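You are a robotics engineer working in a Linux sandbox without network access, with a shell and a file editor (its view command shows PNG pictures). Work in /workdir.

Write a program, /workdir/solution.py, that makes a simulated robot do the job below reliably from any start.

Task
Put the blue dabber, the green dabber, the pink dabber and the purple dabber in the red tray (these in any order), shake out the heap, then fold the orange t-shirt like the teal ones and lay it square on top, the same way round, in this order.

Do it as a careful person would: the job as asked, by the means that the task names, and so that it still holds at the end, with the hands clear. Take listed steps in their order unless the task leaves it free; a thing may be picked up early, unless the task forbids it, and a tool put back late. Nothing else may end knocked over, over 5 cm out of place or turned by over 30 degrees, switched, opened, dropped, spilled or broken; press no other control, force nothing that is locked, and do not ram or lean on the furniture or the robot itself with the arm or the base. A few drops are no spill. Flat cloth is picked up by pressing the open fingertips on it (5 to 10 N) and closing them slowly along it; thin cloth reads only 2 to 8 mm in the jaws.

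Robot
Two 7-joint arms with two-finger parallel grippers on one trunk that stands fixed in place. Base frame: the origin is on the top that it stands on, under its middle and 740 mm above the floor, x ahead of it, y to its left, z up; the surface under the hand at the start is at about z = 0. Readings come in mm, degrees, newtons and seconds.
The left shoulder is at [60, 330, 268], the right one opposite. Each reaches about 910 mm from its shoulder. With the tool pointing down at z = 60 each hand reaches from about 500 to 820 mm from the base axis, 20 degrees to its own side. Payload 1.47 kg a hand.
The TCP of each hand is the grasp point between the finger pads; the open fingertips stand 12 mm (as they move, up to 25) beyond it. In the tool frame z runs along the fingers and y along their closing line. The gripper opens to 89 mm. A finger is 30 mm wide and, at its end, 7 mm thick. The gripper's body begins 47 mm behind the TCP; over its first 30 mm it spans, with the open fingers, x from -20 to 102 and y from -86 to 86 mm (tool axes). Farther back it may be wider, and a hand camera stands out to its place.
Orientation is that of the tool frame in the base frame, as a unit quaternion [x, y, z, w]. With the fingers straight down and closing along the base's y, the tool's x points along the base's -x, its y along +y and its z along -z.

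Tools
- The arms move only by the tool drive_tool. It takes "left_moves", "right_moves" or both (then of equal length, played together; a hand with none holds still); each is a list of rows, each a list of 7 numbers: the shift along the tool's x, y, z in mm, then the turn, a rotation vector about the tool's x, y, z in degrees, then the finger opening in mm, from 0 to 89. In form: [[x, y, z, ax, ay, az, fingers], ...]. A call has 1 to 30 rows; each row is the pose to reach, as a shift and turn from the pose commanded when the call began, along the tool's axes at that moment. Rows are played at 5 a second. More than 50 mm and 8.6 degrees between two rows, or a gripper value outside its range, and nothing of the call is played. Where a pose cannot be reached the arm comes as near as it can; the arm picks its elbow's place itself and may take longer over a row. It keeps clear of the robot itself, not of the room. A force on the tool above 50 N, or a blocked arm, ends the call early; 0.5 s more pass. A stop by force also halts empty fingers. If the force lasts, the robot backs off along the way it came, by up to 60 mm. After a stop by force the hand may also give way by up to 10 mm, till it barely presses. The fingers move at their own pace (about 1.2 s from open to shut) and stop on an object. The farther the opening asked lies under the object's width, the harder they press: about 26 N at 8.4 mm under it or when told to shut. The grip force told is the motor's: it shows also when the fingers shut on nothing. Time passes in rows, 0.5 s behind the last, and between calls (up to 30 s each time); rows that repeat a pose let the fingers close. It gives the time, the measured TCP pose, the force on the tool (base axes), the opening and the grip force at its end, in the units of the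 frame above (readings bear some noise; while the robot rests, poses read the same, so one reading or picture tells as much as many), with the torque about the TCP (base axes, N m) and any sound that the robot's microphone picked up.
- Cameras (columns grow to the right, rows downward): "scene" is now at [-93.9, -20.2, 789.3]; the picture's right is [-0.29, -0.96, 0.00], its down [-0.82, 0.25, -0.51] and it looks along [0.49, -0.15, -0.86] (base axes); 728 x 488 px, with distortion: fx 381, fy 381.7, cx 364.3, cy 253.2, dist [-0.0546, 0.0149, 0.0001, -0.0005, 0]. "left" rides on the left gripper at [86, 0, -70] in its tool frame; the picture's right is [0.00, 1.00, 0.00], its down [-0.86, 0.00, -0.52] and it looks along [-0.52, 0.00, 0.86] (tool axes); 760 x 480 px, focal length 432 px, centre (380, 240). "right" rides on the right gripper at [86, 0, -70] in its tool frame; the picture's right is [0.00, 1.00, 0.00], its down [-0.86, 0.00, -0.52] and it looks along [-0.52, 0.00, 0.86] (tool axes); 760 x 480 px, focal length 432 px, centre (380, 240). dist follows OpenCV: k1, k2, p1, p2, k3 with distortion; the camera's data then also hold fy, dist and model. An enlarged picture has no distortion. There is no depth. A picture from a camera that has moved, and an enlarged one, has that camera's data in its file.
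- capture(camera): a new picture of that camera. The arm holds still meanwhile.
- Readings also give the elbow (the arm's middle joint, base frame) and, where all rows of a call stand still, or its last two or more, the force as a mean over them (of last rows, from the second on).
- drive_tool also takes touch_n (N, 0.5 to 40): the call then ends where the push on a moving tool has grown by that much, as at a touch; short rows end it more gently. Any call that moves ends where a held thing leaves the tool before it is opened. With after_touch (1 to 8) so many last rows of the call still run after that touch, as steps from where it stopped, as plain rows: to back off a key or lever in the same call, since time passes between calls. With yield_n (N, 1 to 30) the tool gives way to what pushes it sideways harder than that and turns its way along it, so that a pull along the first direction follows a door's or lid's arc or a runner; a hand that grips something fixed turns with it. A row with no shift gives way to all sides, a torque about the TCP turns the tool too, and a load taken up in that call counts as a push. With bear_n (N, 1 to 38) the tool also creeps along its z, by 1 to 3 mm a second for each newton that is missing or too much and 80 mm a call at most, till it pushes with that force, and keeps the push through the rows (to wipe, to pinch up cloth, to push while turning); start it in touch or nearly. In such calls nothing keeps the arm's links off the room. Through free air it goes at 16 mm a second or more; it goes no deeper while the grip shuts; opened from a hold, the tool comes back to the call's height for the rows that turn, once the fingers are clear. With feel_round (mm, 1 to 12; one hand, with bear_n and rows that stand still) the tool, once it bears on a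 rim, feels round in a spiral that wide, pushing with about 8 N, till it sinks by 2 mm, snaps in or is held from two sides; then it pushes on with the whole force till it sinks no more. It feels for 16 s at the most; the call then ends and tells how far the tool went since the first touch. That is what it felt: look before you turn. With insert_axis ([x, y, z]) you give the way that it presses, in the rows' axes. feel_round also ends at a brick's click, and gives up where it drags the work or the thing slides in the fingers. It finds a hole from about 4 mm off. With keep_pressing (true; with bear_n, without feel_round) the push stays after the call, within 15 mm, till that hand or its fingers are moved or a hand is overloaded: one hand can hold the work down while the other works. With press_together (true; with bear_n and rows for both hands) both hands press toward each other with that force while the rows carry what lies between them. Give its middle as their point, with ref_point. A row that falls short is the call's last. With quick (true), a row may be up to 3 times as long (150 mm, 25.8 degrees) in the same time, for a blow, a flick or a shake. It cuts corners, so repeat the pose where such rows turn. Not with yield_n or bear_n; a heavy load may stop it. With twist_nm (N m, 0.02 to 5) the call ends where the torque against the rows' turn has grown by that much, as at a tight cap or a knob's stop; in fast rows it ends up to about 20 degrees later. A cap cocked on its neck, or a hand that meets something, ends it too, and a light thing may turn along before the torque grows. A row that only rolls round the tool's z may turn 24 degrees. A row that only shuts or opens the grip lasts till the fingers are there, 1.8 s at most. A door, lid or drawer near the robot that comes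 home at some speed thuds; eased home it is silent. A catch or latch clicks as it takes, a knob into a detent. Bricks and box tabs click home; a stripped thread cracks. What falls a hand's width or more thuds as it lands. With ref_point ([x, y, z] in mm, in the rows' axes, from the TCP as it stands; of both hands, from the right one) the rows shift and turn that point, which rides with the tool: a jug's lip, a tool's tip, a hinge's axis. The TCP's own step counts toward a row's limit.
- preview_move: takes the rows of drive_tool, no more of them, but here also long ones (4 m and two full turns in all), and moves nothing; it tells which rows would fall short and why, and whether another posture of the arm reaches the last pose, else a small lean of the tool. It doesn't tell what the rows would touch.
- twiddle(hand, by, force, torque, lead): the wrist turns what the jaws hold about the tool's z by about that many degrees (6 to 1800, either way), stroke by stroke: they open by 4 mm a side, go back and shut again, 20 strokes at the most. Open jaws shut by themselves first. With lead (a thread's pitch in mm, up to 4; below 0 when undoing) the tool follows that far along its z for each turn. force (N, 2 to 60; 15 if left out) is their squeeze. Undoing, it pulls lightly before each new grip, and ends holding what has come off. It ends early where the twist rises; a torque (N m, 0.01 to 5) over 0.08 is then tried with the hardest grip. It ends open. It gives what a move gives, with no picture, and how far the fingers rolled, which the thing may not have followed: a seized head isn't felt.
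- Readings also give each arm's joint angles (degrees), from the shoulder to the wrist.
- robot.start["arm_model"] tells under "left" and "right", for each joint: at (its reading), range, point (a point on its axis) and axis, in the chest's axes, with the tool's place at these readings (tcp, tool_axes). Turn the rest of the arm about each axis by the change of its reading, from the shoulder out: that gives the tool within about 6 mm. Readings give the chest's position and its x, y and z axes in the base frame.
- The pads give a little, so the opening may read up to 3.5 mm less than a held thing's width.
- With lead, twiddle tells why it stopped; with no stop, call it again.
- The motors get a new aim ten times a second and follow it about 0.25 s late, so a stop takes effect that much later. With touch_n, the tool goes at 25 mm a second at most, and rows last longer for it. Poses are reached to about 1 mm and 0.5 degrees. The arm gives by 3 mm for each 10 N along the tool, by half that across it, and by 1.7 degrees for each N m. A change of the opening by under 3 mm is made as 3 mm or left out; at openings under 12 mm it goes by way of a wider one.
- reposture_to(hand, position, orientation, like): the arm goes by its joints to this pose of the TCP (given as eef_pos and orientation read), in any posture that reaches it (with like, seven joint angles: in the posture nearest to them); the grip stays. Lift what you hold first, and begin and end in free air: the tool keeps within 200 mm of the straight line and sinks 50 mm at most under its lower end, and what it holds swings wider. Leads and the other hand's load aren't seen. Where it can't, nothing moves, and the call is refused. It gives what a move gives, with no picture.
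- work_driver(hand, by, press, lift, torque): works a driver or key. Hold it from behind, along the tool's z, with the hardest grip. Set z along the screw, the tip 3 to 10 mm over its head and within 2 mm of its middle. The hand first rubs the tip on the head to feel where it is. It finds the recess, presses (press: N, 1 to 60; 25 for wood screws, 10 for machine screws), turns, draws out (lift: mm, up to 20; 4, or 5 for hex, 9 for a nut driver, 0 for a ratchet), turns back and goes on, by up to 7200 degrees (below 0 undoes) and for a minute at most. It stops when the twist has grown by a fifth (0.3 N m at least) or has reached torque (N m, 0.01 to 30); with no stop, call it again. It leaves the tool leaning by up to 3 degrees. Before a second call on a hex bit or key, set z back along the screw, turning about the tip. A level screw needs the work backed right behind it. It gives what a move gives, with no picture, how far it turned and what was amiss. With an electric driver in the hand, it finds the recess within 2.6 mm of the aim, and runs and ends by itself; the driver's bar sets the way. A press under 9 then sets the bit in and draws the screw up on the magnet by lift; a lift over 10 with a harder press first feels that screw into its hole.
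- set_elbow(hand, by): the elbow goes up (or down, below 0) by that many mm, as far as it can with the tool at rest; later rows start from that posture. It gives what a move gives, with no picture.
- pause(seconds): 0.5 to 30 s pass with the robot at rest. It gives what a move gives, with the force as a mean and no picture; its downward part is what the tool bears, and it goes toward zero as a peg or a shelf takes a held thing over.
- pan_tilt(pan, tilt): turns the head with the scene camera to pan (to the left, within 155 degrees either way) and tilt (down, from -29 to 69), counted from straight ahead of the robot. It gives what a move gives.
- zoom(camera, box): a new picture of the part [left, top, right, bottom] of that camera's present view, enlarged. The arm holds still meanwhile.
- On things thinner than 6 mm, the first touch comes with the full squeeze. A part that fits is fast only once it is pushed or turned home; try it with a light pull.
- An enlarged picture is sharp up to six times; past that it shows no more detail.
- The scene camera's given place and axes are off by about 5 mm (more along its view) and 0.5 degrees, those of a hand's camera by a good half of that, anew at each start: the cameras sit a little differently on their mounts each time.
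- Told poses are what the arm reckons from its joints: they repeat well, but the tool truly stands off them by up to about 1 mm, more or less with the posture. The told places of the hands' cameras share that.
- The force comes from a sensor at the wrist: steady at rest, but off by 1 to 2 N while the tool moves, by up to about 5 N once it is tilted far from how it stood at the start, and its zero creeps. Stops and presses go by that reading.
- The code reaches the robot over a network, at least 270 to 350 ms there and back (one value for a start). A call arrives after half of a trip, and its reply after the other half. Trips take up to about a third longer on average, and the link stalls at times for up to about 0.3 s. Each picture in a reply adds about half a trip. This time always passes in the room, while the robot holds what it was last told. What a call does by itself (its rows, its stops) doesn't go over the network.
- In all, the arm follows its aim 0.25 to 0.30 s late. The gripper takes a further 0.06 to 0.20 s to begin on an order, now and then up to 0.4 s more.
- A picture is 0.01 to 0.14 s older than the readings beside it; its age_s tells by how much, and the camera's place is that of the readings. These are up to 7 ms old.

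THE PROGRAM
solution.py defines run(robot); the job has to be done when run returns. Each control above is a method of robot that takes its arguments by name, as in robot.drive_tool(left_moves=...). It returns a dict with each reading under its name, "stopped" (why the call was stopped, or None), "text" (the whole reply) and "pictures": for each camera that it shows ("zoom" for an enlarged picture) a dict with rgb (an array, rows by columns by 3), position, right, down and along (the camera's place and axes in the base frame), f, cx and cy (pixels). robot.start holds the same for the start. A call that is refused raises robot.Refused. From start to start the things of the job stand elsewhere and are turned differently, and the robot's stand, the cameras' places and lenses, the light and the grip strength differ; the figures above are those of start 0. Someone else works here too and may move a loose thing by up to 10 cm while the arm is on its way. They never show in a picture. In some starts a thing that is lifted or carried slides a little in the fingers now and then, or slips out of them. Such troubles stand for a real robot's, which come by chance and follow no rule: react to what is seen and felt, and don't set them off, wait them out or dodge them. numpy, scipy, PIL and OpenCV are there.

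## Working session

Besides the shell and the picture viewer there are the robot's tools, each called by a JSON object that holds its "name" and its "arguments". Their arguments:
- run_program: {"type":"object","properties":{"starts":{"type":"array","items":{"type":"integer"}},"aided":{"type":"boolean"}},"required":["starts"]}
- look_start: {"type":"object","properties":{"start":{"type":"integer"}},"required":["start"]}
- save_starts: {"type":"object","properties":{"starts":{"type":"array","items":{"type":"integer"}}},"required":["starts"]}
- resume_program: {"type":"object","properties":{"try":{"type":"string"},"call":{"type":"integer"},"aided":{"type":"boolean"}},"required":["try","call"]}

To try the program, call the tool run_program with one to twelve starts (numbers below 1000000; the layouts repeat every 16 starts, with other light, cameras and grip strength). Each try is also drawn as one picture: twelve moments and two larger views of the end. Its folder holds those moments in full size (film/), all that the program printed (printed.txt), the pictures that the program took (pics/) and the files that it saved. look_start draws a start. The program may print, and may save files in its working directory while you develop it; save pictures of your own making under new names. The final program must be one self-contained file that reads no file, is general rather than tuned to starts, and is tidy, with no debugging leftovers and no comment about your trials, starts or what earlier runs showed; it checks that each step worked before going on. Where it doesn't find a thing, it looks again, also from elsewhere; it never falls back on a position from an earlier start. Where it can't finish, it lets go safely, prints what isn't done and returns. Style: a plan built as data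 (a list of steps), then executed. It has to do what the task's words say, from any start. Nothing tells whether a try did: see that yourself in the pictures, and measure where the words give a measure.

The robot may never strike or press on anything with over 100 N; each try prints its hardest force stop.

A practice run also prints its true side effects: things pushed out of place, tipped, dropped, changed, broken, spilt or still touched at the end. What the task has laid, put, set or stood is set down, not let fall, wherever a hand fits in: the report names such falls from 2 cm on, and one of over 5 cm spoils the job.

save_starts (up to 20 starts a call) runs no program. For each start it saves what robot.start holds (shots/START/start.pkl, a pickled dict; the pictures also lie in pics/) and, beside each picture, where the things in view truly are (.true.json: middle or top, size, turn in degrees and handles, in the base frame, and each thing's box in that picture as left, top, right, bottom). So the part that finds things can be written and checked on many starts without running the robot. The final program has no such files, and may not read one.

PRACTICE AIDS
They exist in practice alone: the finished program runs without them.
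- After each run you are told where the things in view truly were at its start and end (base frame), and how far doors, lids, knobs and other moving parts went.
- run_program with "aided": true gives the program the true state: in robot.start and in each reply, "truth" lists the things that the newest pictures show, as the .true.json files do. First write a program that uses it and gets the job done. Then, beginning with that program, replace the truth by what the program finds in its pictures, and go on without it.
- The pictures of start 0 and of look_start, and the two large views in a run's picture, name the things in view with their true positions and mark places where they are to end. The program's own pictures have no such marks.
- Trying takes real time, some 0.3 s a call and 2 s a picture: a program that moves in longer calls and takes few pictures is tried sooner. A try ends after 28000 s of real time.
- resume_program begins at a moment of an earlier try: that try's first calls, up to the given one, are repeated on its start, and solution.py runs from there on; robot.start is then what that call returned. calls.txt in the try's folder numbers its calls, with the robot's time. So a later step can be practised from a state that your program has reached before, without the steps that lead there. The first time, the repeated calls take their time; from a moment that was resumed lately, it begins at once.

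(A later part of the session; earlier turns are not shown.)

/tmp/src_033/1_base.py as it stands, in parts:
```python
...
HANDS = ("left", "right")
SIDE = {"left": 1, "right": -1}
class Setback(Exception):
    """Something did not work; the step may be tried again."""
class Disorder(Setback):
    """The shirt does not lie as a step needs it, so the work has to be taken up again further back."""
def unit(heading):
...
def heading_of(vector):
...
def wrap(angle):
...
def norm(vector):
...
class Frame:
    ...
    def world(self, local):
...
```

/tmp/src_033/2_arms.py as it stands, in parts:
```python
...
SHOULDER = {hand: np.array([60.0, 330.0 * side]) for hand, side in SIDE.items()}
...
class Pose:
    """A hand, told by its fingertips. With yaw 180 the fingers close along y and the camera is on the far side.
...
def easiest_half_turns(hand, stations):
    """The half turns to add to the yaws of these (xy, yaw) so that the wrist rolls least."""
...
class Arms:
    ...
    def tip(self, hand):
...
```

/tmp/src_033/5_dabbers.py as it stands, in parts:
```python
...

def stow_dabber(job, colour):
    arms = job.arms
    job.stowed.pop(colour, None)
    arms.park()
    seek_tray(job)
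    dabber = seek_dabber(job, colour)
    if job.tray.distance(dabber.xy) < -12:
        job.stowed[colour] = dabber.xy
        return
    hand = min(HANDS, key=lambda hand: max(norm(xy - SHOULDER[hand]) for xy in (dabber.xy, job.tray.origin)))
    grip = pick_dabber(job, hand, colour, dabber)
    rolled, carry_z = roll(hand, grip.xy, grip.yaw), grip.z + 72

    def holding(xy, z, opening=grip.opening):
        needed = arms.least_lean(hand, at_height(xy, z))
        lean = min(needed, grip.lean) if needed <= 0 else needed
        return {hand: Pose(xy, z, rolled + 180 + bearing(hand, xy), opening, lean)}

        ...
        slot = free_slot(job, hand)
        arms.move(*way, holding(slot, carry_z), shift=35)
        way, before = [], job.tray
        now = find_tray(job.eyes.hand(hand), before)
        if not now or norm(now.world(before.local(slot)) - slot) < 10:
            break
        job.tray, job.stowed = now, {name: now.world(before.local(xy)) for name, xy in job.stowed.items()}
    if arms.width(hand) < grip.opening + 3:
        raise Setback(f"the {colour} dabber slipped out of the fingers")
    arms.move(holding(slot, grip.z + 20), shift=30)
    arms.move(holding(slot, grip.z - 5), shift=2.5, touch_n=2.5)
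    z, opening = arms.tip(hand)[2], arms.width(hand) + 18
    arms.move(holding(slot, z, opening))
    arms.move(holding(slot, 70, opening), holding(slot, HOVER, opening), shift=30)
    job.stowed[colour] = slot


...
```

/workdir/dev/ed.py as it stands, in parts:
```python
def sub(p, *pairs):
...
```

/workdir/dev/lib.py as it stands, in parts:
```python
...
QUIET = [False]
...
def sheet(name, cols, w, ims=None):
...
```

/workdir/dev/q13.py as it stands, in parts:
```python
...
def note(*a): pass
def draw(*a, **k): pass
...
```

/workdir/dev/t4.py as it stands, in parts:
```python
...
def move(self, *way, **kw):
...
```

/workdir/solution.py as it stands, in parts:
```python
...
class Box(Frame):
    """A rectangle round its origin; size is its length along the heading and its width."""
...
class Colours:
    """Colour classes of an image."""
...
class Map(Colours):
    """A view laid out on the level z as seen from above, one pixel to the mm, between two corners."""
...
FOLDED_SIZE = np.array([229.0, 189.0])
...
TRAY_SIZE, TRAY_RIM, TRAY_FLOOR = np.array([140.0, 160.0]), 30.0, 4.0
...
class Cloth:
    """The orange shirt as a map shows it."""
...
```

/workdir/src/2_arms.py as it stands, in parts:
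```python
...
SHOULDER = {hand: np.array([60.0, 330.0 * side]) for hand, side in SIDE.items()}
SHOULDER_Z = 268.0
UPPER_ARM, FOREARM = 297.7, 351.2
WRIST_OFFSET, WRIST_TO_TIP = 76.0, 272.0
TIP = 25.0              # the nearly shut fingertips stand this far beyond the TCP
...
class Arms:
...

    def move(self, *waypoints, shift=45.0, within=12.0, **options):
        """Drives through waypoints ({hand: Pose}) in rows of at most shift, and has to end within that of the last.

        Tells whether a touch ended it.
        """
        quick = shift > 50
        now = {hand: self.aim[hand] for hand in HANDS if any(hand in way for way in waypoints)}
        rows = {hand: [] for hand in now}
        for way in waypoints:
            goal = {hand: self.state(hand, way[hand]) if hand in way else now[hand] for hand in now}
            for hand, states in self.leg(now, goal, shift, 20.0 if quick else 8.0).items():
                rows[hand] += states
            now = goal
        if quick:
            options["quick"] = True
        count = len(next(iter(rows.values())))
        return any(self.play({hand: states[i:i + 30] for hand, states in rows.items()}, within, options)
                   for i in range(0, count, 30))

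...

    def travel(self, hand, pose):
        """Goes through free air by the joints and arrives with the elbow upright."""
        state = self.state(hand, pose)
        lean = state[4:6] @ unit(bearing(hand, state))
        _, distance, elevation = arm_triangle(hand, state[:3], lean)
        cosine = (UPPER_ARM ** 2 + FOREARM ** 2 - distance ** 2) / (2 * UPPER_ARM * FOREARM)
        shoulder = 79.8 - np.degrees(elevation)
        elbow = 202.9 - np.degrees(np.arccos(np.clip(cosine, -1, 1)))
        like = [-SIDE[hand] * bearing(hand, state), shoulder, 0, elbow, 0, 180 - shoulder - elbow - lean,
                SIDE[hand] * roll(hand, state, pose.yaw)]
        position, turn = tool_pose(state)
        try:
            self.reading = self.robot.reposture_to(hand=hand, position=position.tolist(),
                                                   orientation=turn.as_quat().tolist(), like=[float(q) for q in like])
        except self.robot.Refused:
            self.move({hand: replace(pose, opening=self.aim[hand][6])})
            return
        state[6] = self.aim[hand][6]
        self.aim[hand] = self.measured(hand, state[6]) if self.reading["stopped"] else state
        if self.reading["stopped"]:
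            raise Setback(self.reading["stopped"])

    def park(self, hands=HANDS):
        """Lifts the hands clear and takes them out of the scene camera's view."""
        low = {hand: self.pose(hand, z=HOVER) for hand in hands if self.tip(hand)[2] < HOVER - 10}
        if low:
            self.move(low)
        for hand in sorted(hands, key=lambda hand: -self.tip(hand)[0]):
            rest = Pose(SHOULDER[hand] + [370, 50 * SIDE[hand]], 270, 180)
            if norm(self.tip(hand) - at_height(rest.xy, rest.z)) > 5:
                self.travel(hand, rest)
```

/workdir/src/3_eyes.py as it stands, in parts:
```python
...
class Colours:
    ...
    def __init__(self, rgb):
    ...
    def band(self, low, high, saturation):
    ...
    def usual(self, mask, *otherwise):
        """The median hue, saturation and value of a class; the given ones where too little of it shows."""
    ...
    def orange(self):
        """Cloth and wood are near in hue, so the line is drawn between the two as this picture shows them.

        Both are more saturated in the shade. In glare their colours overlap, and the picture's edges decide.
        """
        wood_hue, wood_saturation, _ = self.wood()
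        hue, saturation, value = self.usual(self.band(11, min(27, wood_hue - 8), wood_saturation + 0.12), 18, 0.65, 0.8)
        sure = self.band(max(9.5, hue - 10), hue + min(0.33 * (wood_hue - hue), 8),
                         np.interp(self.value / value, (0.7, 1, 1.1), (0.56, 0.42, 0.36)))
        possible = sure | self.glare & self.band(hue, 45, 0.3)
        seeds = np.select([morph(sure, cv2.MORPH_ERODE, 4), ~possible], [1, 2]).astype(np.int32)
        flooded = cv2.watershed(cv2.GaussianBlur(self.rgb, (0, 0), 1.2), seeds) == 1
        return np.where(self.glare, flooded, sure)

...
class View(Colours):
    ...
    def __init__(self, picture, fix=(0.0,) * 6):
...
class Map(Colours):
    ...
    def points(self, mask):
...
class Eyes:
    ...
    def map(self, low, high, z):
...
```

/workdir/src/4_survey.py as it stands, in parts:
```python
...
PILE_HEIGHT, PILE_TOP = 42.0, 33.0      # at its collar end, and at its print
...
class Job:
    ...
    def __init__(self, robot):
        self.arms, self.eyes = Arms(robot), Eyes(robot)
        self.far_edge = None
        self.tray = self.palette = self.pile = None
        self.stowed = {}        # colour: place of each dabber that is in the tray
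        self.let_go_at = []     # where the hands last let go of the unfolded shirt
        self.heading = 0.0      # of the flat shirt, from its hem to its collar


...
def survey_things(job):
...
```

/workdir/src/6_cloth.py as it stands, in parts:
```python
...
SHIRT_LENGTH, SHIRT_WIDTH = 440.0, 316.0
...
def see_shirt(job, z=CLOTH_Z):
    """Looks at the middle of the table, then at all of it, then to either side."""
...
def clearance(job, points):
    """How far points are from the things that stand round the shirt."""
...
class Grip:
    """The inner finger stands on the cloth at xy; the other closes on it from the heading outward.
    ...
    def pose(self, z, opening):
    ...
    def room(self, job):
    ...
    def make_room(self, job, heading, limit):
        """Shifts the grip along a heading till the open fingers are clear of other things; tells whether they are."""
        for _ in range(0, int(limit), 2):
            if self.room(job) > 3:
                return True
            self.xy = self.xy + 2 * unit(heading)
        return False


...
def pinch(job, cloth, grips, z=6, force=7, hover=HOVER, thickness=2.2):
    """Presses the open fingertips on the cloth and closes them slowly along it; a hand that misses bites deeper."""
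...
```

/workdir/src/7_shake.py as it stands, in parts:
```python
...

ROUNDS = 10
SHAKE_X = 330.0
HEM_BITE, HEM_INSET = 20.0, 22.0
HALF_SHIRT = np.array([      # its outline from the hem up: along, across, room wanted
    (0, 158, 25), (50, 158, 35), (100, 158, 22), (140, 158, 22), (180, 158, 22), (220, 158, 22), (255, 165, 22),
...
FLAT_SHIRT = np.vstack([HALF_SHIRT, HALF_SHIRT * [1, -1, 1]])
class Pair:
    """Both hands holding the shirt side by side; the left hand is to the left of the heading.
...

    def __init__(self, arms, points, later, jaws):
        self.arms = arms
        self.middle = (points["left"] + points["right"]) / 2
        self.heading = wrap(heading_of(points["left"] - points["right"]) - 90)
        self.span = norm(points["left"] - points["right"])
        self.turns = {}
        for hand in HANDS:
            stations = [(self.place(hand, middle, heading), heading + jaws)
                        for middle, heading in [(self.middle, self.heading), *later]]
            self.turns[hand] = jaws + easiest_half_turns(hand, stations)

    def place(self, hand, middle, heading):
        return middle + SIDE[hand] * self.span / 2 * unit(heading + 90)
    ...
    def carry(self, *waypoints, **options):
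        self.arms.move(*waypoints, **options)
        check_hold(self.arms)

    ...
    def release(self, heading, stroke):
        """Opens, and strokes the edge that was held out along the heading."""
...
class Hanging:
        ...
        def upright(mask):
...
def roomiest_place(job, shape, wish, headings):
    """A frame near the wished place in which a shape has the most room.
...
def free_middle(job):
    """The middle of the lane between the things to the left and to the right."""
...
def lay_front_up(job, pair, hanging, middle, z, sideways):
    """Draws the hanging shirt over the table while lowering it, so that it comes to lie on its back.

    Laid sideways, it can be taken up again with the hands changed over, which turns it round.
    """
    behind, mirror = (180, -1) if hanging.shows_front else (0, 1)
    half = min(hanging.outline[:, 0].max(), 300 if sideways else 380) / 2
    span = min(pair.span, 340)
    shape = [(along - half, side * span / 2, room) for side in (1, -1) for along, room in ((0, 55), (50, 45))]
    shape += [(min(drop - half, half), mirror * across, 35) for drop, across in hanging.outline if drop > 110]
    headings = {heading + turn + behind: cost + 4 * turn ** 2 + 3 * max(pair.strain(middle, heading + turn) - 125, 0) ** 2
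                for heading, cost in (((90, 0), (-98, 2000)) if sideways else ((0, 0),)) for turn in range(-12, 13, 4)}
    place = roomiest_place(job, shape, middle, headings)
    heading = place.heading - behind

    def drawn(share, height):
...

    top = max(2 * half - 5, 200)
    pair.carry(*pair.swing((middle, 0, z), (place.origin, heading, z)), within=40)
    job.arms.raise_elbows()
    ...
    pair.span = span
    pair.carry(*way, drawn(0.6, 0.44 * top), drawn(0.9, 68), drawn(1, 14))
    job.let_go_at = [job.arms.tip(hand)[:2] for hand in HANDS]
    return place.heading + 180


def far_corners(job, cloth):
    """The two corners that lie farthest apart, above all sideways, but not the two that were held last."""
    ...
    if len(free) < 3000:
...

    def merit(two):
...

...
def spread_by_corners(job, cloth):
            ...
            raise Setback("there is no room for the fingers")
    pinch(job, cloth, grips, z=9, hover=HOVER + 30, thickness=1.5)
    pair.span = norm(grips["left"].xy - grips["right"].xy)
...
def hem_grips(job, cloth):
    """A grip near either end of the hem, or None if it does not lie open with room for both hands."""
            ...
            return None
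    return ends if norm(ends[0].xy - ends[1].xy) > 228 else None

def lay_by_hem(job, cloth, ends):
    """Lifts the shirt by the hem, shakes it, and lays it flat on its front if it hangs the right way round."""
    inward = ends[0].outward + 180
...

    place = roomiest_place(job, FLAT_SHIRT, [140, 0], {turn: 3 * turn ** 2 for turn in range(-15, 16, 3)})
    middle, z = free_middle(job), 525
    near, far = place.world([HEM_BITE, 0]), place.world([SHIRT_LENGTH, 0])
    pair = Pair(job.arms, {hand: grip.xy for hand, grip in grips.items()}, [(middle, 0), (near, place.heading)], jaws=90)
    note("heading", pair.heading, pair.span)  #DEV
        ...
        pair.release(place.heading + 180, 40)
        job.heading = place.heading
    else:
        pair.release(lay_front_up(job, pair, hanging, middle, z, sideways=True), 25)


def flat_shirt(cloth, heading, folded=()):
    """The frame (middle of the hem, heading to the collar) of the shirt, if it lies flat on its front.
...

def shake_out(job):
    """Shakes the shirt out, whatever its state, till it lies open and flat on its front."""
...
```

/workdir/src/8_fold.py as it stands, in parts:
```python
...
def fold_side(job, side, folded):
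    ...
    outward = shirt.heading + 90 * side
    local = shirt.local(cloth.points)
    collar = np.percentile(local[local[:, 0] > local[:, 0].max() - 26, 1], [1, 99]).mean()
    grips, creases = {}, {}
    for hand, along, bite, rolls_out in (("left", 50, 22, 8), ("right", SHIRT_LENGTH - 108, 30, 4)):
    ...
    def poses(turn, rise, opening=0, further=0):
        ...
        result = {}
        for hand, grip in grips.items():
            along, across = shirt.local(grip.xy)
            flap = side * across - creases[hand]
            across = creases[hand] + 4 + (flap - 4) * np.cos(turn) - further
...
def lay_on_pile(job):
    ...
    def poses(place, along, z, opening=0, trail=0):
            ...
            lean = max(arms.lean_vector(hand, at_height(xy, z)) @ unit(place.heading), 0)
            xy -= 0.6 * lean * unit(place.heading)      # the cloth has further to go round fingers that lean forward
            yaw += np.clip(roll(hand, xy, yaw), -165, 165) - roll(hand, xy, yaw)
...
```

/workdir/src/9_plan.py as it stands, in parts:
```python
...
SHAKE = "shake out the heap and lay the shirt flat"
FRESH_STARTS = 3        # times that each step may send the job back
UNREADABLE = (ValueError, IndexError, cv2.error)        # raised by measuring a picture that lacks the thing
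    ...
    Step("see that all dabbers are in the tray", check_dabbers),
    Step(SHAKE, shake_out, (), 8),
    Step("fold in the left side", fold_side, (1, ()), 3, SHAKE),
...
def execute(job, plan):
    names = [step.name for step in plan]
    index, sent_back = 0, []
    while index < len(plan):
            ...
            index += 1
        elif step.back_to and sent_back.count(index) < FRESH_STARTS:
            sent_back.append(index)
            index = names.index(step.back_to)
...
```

```bash
cd /workdir; cp -r src /tmp/src_035; cat dev/ed.py; cat > /tmp/e1.py <<'EOF'
exec(open('/workdir/dev/ed.py').read())
A, S, K, F, P = (f'/workdir/src/{n}.py' for n in ('2_arms', '4_survey', '7_shake', '8_fold', '9_plan'))
sub(A, ("shift=45.0, within=12.0", "shift=45.0, within=25.0"),
 ('''    def travel(self, hand, pose):
        """Goes through free air by the joints and arrives with the elbow upright."""
''', '''    def reposture(self, hand, pose):
        """Goes by the joints and arrives with the elbow upright. Tells whether there was a way."""
'''),
 ('''            self.move({hand: replace(pose, opening=self.aim[hand][6])})
            return
''', '''            return False
'''),
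 ('''            raise Setback(self.reading["stopped"])

''', '''            raise Setback(self.reading["stopped"])
        return True

    def travel(self, hand, pose):
        """Goes through free air. Where it is too tight for a way by the joints, the two ends are driven straight."""
        def eased(xy, distance):
            return xy + (REST[hand] - xy) * distance / max(norm(REST[hand] - xy), distance)

        if self.reposture(hand, pose):
            return
        for distance in (35, 70, 105):
            self.move({hand: self.pose(hand, xy=eased(self.tip(hand)[:2], 35))})
            if self.reposture(hand, replace(pose, xy=eased(np.asarray(pose.xy), distance))):
                self.move({hand: replace(pose, opening=self.aim[hand][6])})
                return
        raise Setback(f"the {hand} arm finds no way")

'''),
 ('''            rest = Pose(SHOULDER[hand] + [370, 50 * SIDE[hand]], 270, 180)
''', '''            rest = Pose(REST[hand], 270, 180)
'''),
 ('''SHOULDER_Z = 268.0
''', '''SHOULDER_Z = 268.0
REST = {hand: np.array([430.0, 380.0 * side]) for hand, side in SIDE.items()}
'''))
sub(S, ('''        self.let_go_at = []     # where the hands last let go of the unfolded shirt
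''', '''        self.slipped = set()    # the dabbers that fell and have not been taken up again
        self.lifts = 0          # of the unfolded shirt
        self.let_go_at = []     # where the hands last let go of it
        self.tried = []         # the pairs of places where they have since tried to take it
'''))
sub('/workdir/src/5_dabbers.py', ('''    if job.tray.distance(dabber.xy) < -12:
        job.stowed[colour] = dabber.xy
        return
''', '''    if job.tray.distance(dabber.xy) < -12 and colour not in job.slipped:
        job.stowed[colour] = dabber.xy
        return
    job.slipped.discard(colour)
'''), ('''        raise Setback(f"the {colour} dabber slipped out''', '''        job.slipped.add(colour)
        raise Setback(f"the {colour} dabber slipped out'''),
('''def stow_dabber(job, colour):
''', '''def stow_dabber(job, colour):
    """Sets the dabber down in a free quarter of the tray. One that has fallen in is set down anew."""
'''))
sub('/workdir/src/3_eyes.py', ("hue, saturation, value = self.usual(self.band(11", "hue, _, value = self.usual(self.band(11"))
sub(K, ("ROUNDS = 10\n", "MOST_LIFTS = 50\n"),
 ('''        self.arms.move(*waypoints, **options)
''', '''        self.arms.move(*waypoints, within=60, **options)
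'''), (", within=40)", ")"),
 ('''    job.let_go_at = [job.arms.tip(hand)[:2] for hand in HANDS]
''', '''    job.let_go_at, job.tried = [job.arms.tip(hand)[:2] for hand in HANDS], []
'''))
s = open(K).read()
a, b = s.index("def far_corners"), s.index("    pinch(job, cloth, grips, z=9")
s = s[:a] + '''def tried_in_vain(job, grips):
    return sum(all(any(norm(grip.xy - xy) < 45 for xy in places) for grip in grips) for places in job.tried) >= 2


def corner_grip(job, cloth, corner, other):
    """A grip just inside a corner that closes along the line to the other, or None if the fingers have no room."""
    xy, opposite = (point + 32 * unit(heading_of(cloth.middle - point)) for point in (corner, other))
    grip = Grip(xy, heading_of(xy - opposite), 0, 44)
    if job.pile.distance(corner) < 0:
        inside = job.pile.size / 2 - 25
        return replace(grip, xy=job.pile.world(np.clip(job.pile.local(xy), -inside, inside)), floor=PILE_HEIGHT)
    return grip if grip.make_room(job, heading_of(cloth.middle - xy), 90) else None


def corner_grips(job, cloth, lengthwise):
    """Grips at two corners far apart, one of them the one that hung lowest last time.

    A shirt that lies lengthwise is taken at its sleeves instead: hung from them, its front and back fall into line.
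    """
    on_table = (clearance(job, cloth.points) > 25) & (cloth.points[:, 0] < job.far_edge - 15)
    raised = cloth.map.raised(cloth.points, PILE_HEIGHT + 10)
    free = np.vstack([cloth.points[on_table & (job.pile.distance(raised) > 45)], raised[job.pile.distance(raised) < -10]])
    if len(free) < 3000:
        raise Setback("the shirt lies on other things")
    corners = sorted(cv2.convexHull(free.astype(np.float32))[:, 0].astype(float), key=lambda corner: -corner[1])

    def merit(two):
        if lengthwise:
            return two[0] @ unit(job.heading + 55) + two[1] @ unit(job.heading - 55)
        fresh = max(min((norm(corner - xy) for xy in job.let_go_at), default=0) for corner in two)
        return norm((two[0] - two[1]) * [0.7, 1]) + 1.5 * fresh

    for left, right in sorted(combinations(corners, 2), key=merit, reverse=True):
        grips = [corner_grip(job, cloth, left, right), corner_grip(job, cloth, right, left)]
        if all(grips) and norm(grips[0].xy - grips[1].xy) > NARROWEST_SPAN and not tried_in_vain(job, grips):
            return grips
    raise Setback("there is no room for the fingers")


def spread_by_corners(job, cloth, corners):
    """Lifts the shirt by two corners, stretches and shakes it, and lays it down again."""
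    grips = dict(zip(HANDS, corners))
    draw("corners", cloth.map, cloth.mask, dots=[grip.xy for grip in corners])  #DEV
    middle, z = free_middle(job), 445
    pair = Pair(job.arms, grips, [(middle, 0), (middle, 90)], jaws=0)
''' + s[b:]
a, b = s.index("def shake_out"), len(s)
s = s[:a] + '''def collar_across(cloth, shirt):
    local = shirt.local(cloth.points)
    return np.percentile(local[local[:, 0] > local[:, 0].max() - 26, 1], [1, 99]).mean()


def lies_open(cloth, heading):
    """Flat on its front, with both sleeves out and the collar between them."""
    shirt = flat_shirt(cloth, heading)
    if not shirt:
        return False
    sleeves = [np.count_nonzero(side * shirt.local(cloth.points)[:, 1] > SHIRT_WIDTH / 2) for side in (1, -1)]
    note("sleeves", sleeves, "collar", round(collar_across(cloth, shirt)))  #DEV
    return min(sleeves) > 1300 and abs(collar_across(cloth, shirt)) < 27


def shake_out(job):
    """Shakes the shirt out, whatever its state, till it lies open."""
    lengthwise, job.let_go_at = False, []
    while True:
        survey_things(job)
        cloth = see_shirt(job)
        if lengthwise and lies_open(cloth, job.heading) and not doubt(job):
            return
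        if job.lifts == MOST_LIFTS:
            draw("last", cloth.map, cloth.mask)  #DEV
            raise Disorder("the shirt does not come to lie flat")
        hem = None if lengthwise else hem_grips(job, cloth)
        grips = hem or corner_grips(job, cloth, lengthwise)
        job.lifts += 1
        job.tried.append([grip.xy for grip in grips])
        if hem:
            lengthwise = lay_by_hem(job, cloth, grips)
        else:
            lengthwise = False
            spread_by_corners(job, cloth, grips)
'''
open(K, 'w').write(s)
sub(K, ('''    def __init__(self, arms, points, later, jaws):
        self.arms = arms
        self.middle = (points["left"] + points["right"]) / 2
        self.heading = wrap(heading_of(points["left"] - points["right"]) - 90)
        self.span = norm(points["left"] - points["right"])
''', '''    def __init__(self, arms, grips, later, jaws):
        """Also turns the grips so that the wrists roll least, here and at the later (middle, heading)."""
        left, right = (grips[hand].xy for hand in HANDS)
        self.arms = arms
        self.middle, self.heading, self.span = (left + right) / 2, wrap(heading_of(left - right) - 90), norm(left - right)
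'''), ('''            self.turns[hand] = jaws + easiest_half_turns(hand, stations)
''', '''            self.turns[hand] = jaws + easiest_half_turns(hand, stations)
            grips[hand].yaw = self.heading + self.turns[hand]
'''),
 ('''    pair = Pair(job.arms, {hand: grip.xy for hand, grip in grips.items()}, [''', '''    pair = Pair(job.arms, grips, ['''),
 ('''    for hand, grip in grips.items():
        grip.yaw = pair.heading + pair.turns[hand]
''', ''),
 ("    return ends if norm(ends[0].xy - ends[1].xy) > 228 else None", "    return ends if norm(ends[0].xy - ends[1].xy) > 228 and not tried_in_vain(job, ends) else None"),
 ('''    """Lifts the shirt by the hem, shakes it, and lays it flat on its front if it hangs the right way round."""''',
  '''    """Lifts the shirt by the hem and shakes it. Tells whether it hung the right way round to be laid on its front."""'''),
 ('''    place = roomiest_place(job, FLAT_SHIRT, [140, 0], {turn: 3 * turn ** 2 for turn in range(-15, 16, 3)})
''', '''    wish = [np.clip(job.far_edge - SHIRT_LENGTH - 35, 140, 190), 0]
    place = roomiest_place(job, FLAT_SHIRT, wish, {turn: 3 * turn ** 2 for turn in range(-15, 16, 3)})
'''),
 ('''        job.heading = place.heading
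    else:
        pair.release(lay_front_up(job, pair, hanging, middle, z, sideways=True), 25)
''', '''        job.heading, job.tried = place.heading, []
    else:
        pair.release(lay_front_up(job, pair, hanging, middle, z, sideways=True), 25)
    return hanging.shows_front
'''), ("SHAKE_X = 330.0\n", "SHAKE_X = 330.0\nNARROWEST_SPAN = 130.0\n"))
sub(F, ('''    local = shirt.local(cloth.points)
    collar = np.percentile(local[local[:, 0] > local[:, 0].max() - 26, 1], [1, 99]).mean()
''', '''    collar = collar_across(cloth, shirt)
'''), ("xy -= 0.6 * lean", "xy -= 0.3 * lean"))
sub(P, ("FRESH_STARTS = 3        # times that each step may send the job back", "FRESH_STARTS = 5        # times that the job may be sent back"),
 ("index, sent_back = 0, []", "index = sent_back = 0"), ("sent_back.count(index) < FRESH_STARTS", "sent_back < FRESH_STARTS"),
 ("sent_back.append(index)", "sent_back += 1"), ("shake_out, (), 8)", "shake_out, (), 12)"))
EOF
python3 /tmp/e1.py; for d in runs/03[2-5]*; do awk '/STEP shake/{f=1} f&&/drive pinch/{n++; if(n==3){print; exit}}' $d/log.txt | python3 -c "
import sys,re,numpy as np
s=sys.stdin.read(); m=re.findall(r'\|[lr] \[([^\]]*)\]',s)
if len(m)==2: a,b=(np.array(eval(x)) for x in m); print(int(np.linalg.norm(a-b)),end=' ')"; done
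```

```text
def sub(p, *pairs):
    s=open(p).read()
    for a,b in pairs:
        assert s.count(a)==1,(p,a,s.count(a))
        s=s.replace(a,b)
    open(p,'w').write(s)
def cut(p,a,b,new):
    s=open(p).read(); i=s.index(a); j=s.index(b,i) if b else len(s)
    open(p,'w').write(s[:i]+new+s[j:])
174 174 175 174 173 174 174 173 172 175 173 173 173 175 173 173 173 174 173 173 173 173 172 173 175 175 175 174 176 174 174 173 172 175 173 172 174 175 172 172 170 172 173 169 172 174 
```

```bash
cd /workdir; python3 - <<'EOF'
exec(open('/workdir/dev/ed.py').read())
sub('/workdir/src/7_shake.py', (" and not doubt(job)", ""), ("NARROWEST_SPAN = 130.0", "NARROWEST_SPAN = 110.0"))
EOF
cat > final.sh <<'EOF'
#!/bin/bash
# final.sh : the clean build
set -e; cd /workdir; cat src/[0-9]*.py | grep -v '#DEV$' > solution.py; python3 -m py_compile solution.py; python3 dev/undef.py solution.py
EOF
chmod +x final.sh; ./final.sh
cat > dev/q14.py <<'EOF'
exec(open('/workdir/dev/lib.py').read())
import re, time
QUIET[0] = True
def fake(path):
    m = Map.__new__(Map); rgb = np.ascontiguousarray(cv2.imread(path)[..., ::-1])
    Colours.__init__(m, rgb); m.low = np.array([30., -340]); m.high = m.low + rgb.shape[:2]; m.z = 4; m.eye = np.array([-94, -20, 789.])
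    return m
class J: pass
job = J(); job.pile = Box(np.array([475., 351]), -21, FOLDED_SIZE); job.tray = Box(np.array([300., -340]), 15, TRAY_SIZE); job.palette = None; job.far_edge = 658; job.tried = []; job.heading = -4
log = open('/workdir/runs/035_start131/log.txt').read().split('\n')
rel = [np.array([eval(x) for x in re.findall(r'\|[lr] \[([^\]]*)\]', l)])[:, :2] for i, l in enumerate(log) if 'drive release' in l and 'drive release' not in log[i - 1]]
# release index that precedes each picture
order = {3: 0, 5: 1, 12: 5, 13: 6, 14: 7, 18: 12, 22: 15, 29: 20, 30: 21, 31: 22, 32: 23, 33: 24, 39: 30, 40: 31, 41: 32, 42: 33, 43: 34, 44: 35}
for n, lw in [(2, 0), (5, 0), (12, 0), (13, 0), (14, 0), (18, 0), (22, 0), (31, 0), (32, 0), (33, 0), (39, 0), (40, 0), (42, 0), (43, 0), (44, 0), (8, 1), (16, 1), (24, 1), (25, 1), (48, 1), (11, 0)]:
    c = Cloth(fake(glob.glob(f'/workdir/runs/035_start131/d{n:02d}_*')[0]))
    job.let_go_at = list(rel[order[n]]) if n in order else []
    t = time.time(); g = corner_grips(job, c, lw)
    draw("", c.map, None, [[x.xy for x in g]], job.let_go_at, f"{n} {time.time()-t:.1f} {lies_open(c, -4)}")
sheet("a", 7, 250)
EOF
python3 dev/q14.py
```

```text
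undefined set()
unused {'run', '_'}
twice []
```

View /workdir/pics/a.png

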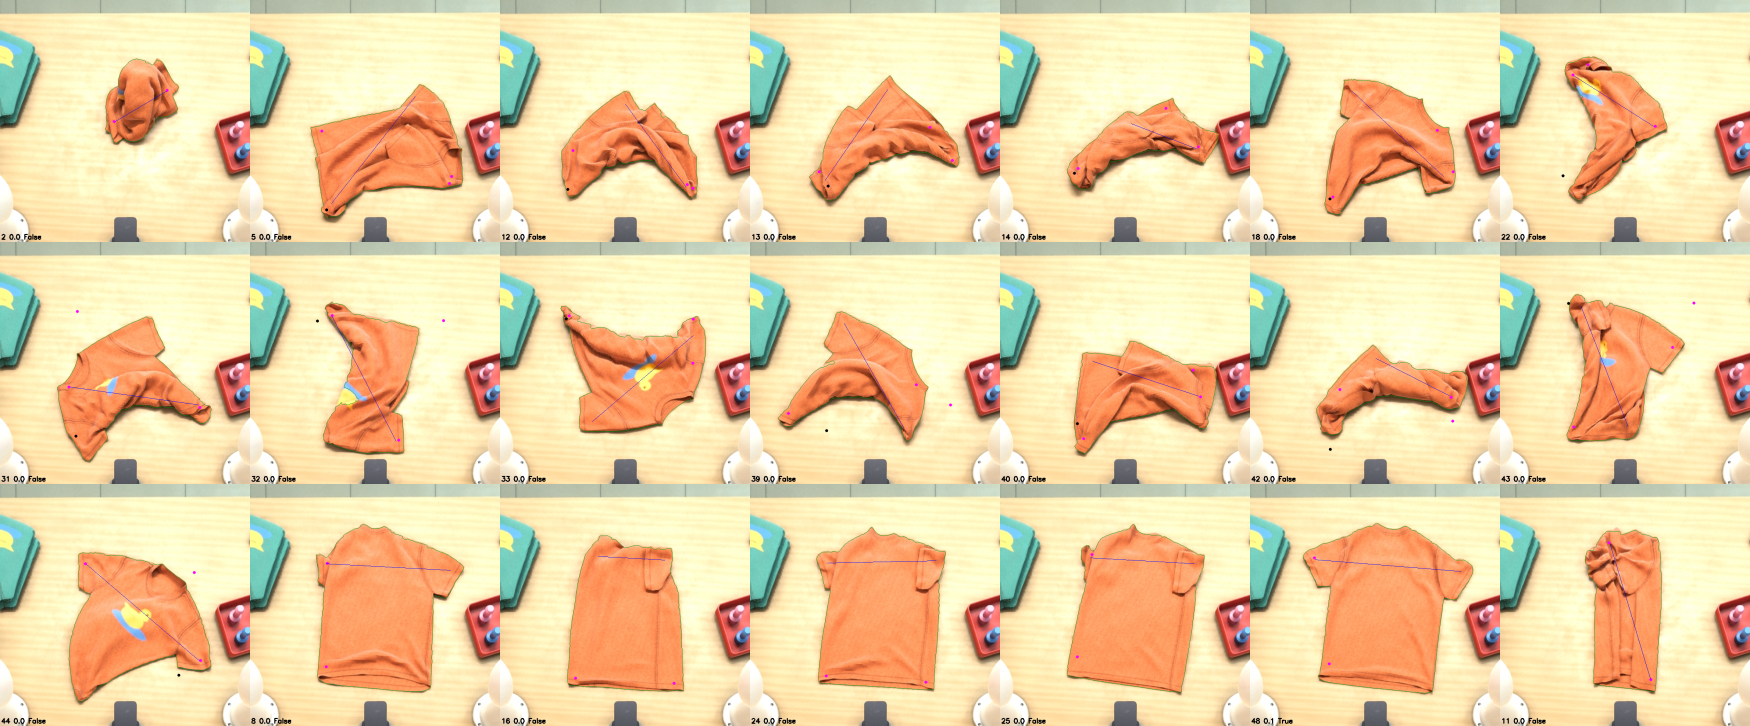

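```bash
cd /workdir; ./final.sh; grep -c "DEV\|note(\|draw(" solution.py; python3 -c "
for s in (2000,30001,41010,52003,63012,74005,85014,96007,107016,118009,129020,140014): print(s, s%16, end='; ')"
```

```text
undefined set()
unused {'_', 'run'}
twice []
0
2000 0; 30001 1; 41010 2; 52003 3; 63012 4; 74005 5; 85014 6; 96007 7; 107016 8; 118009 9; 129020 12; 140014 14; 
```

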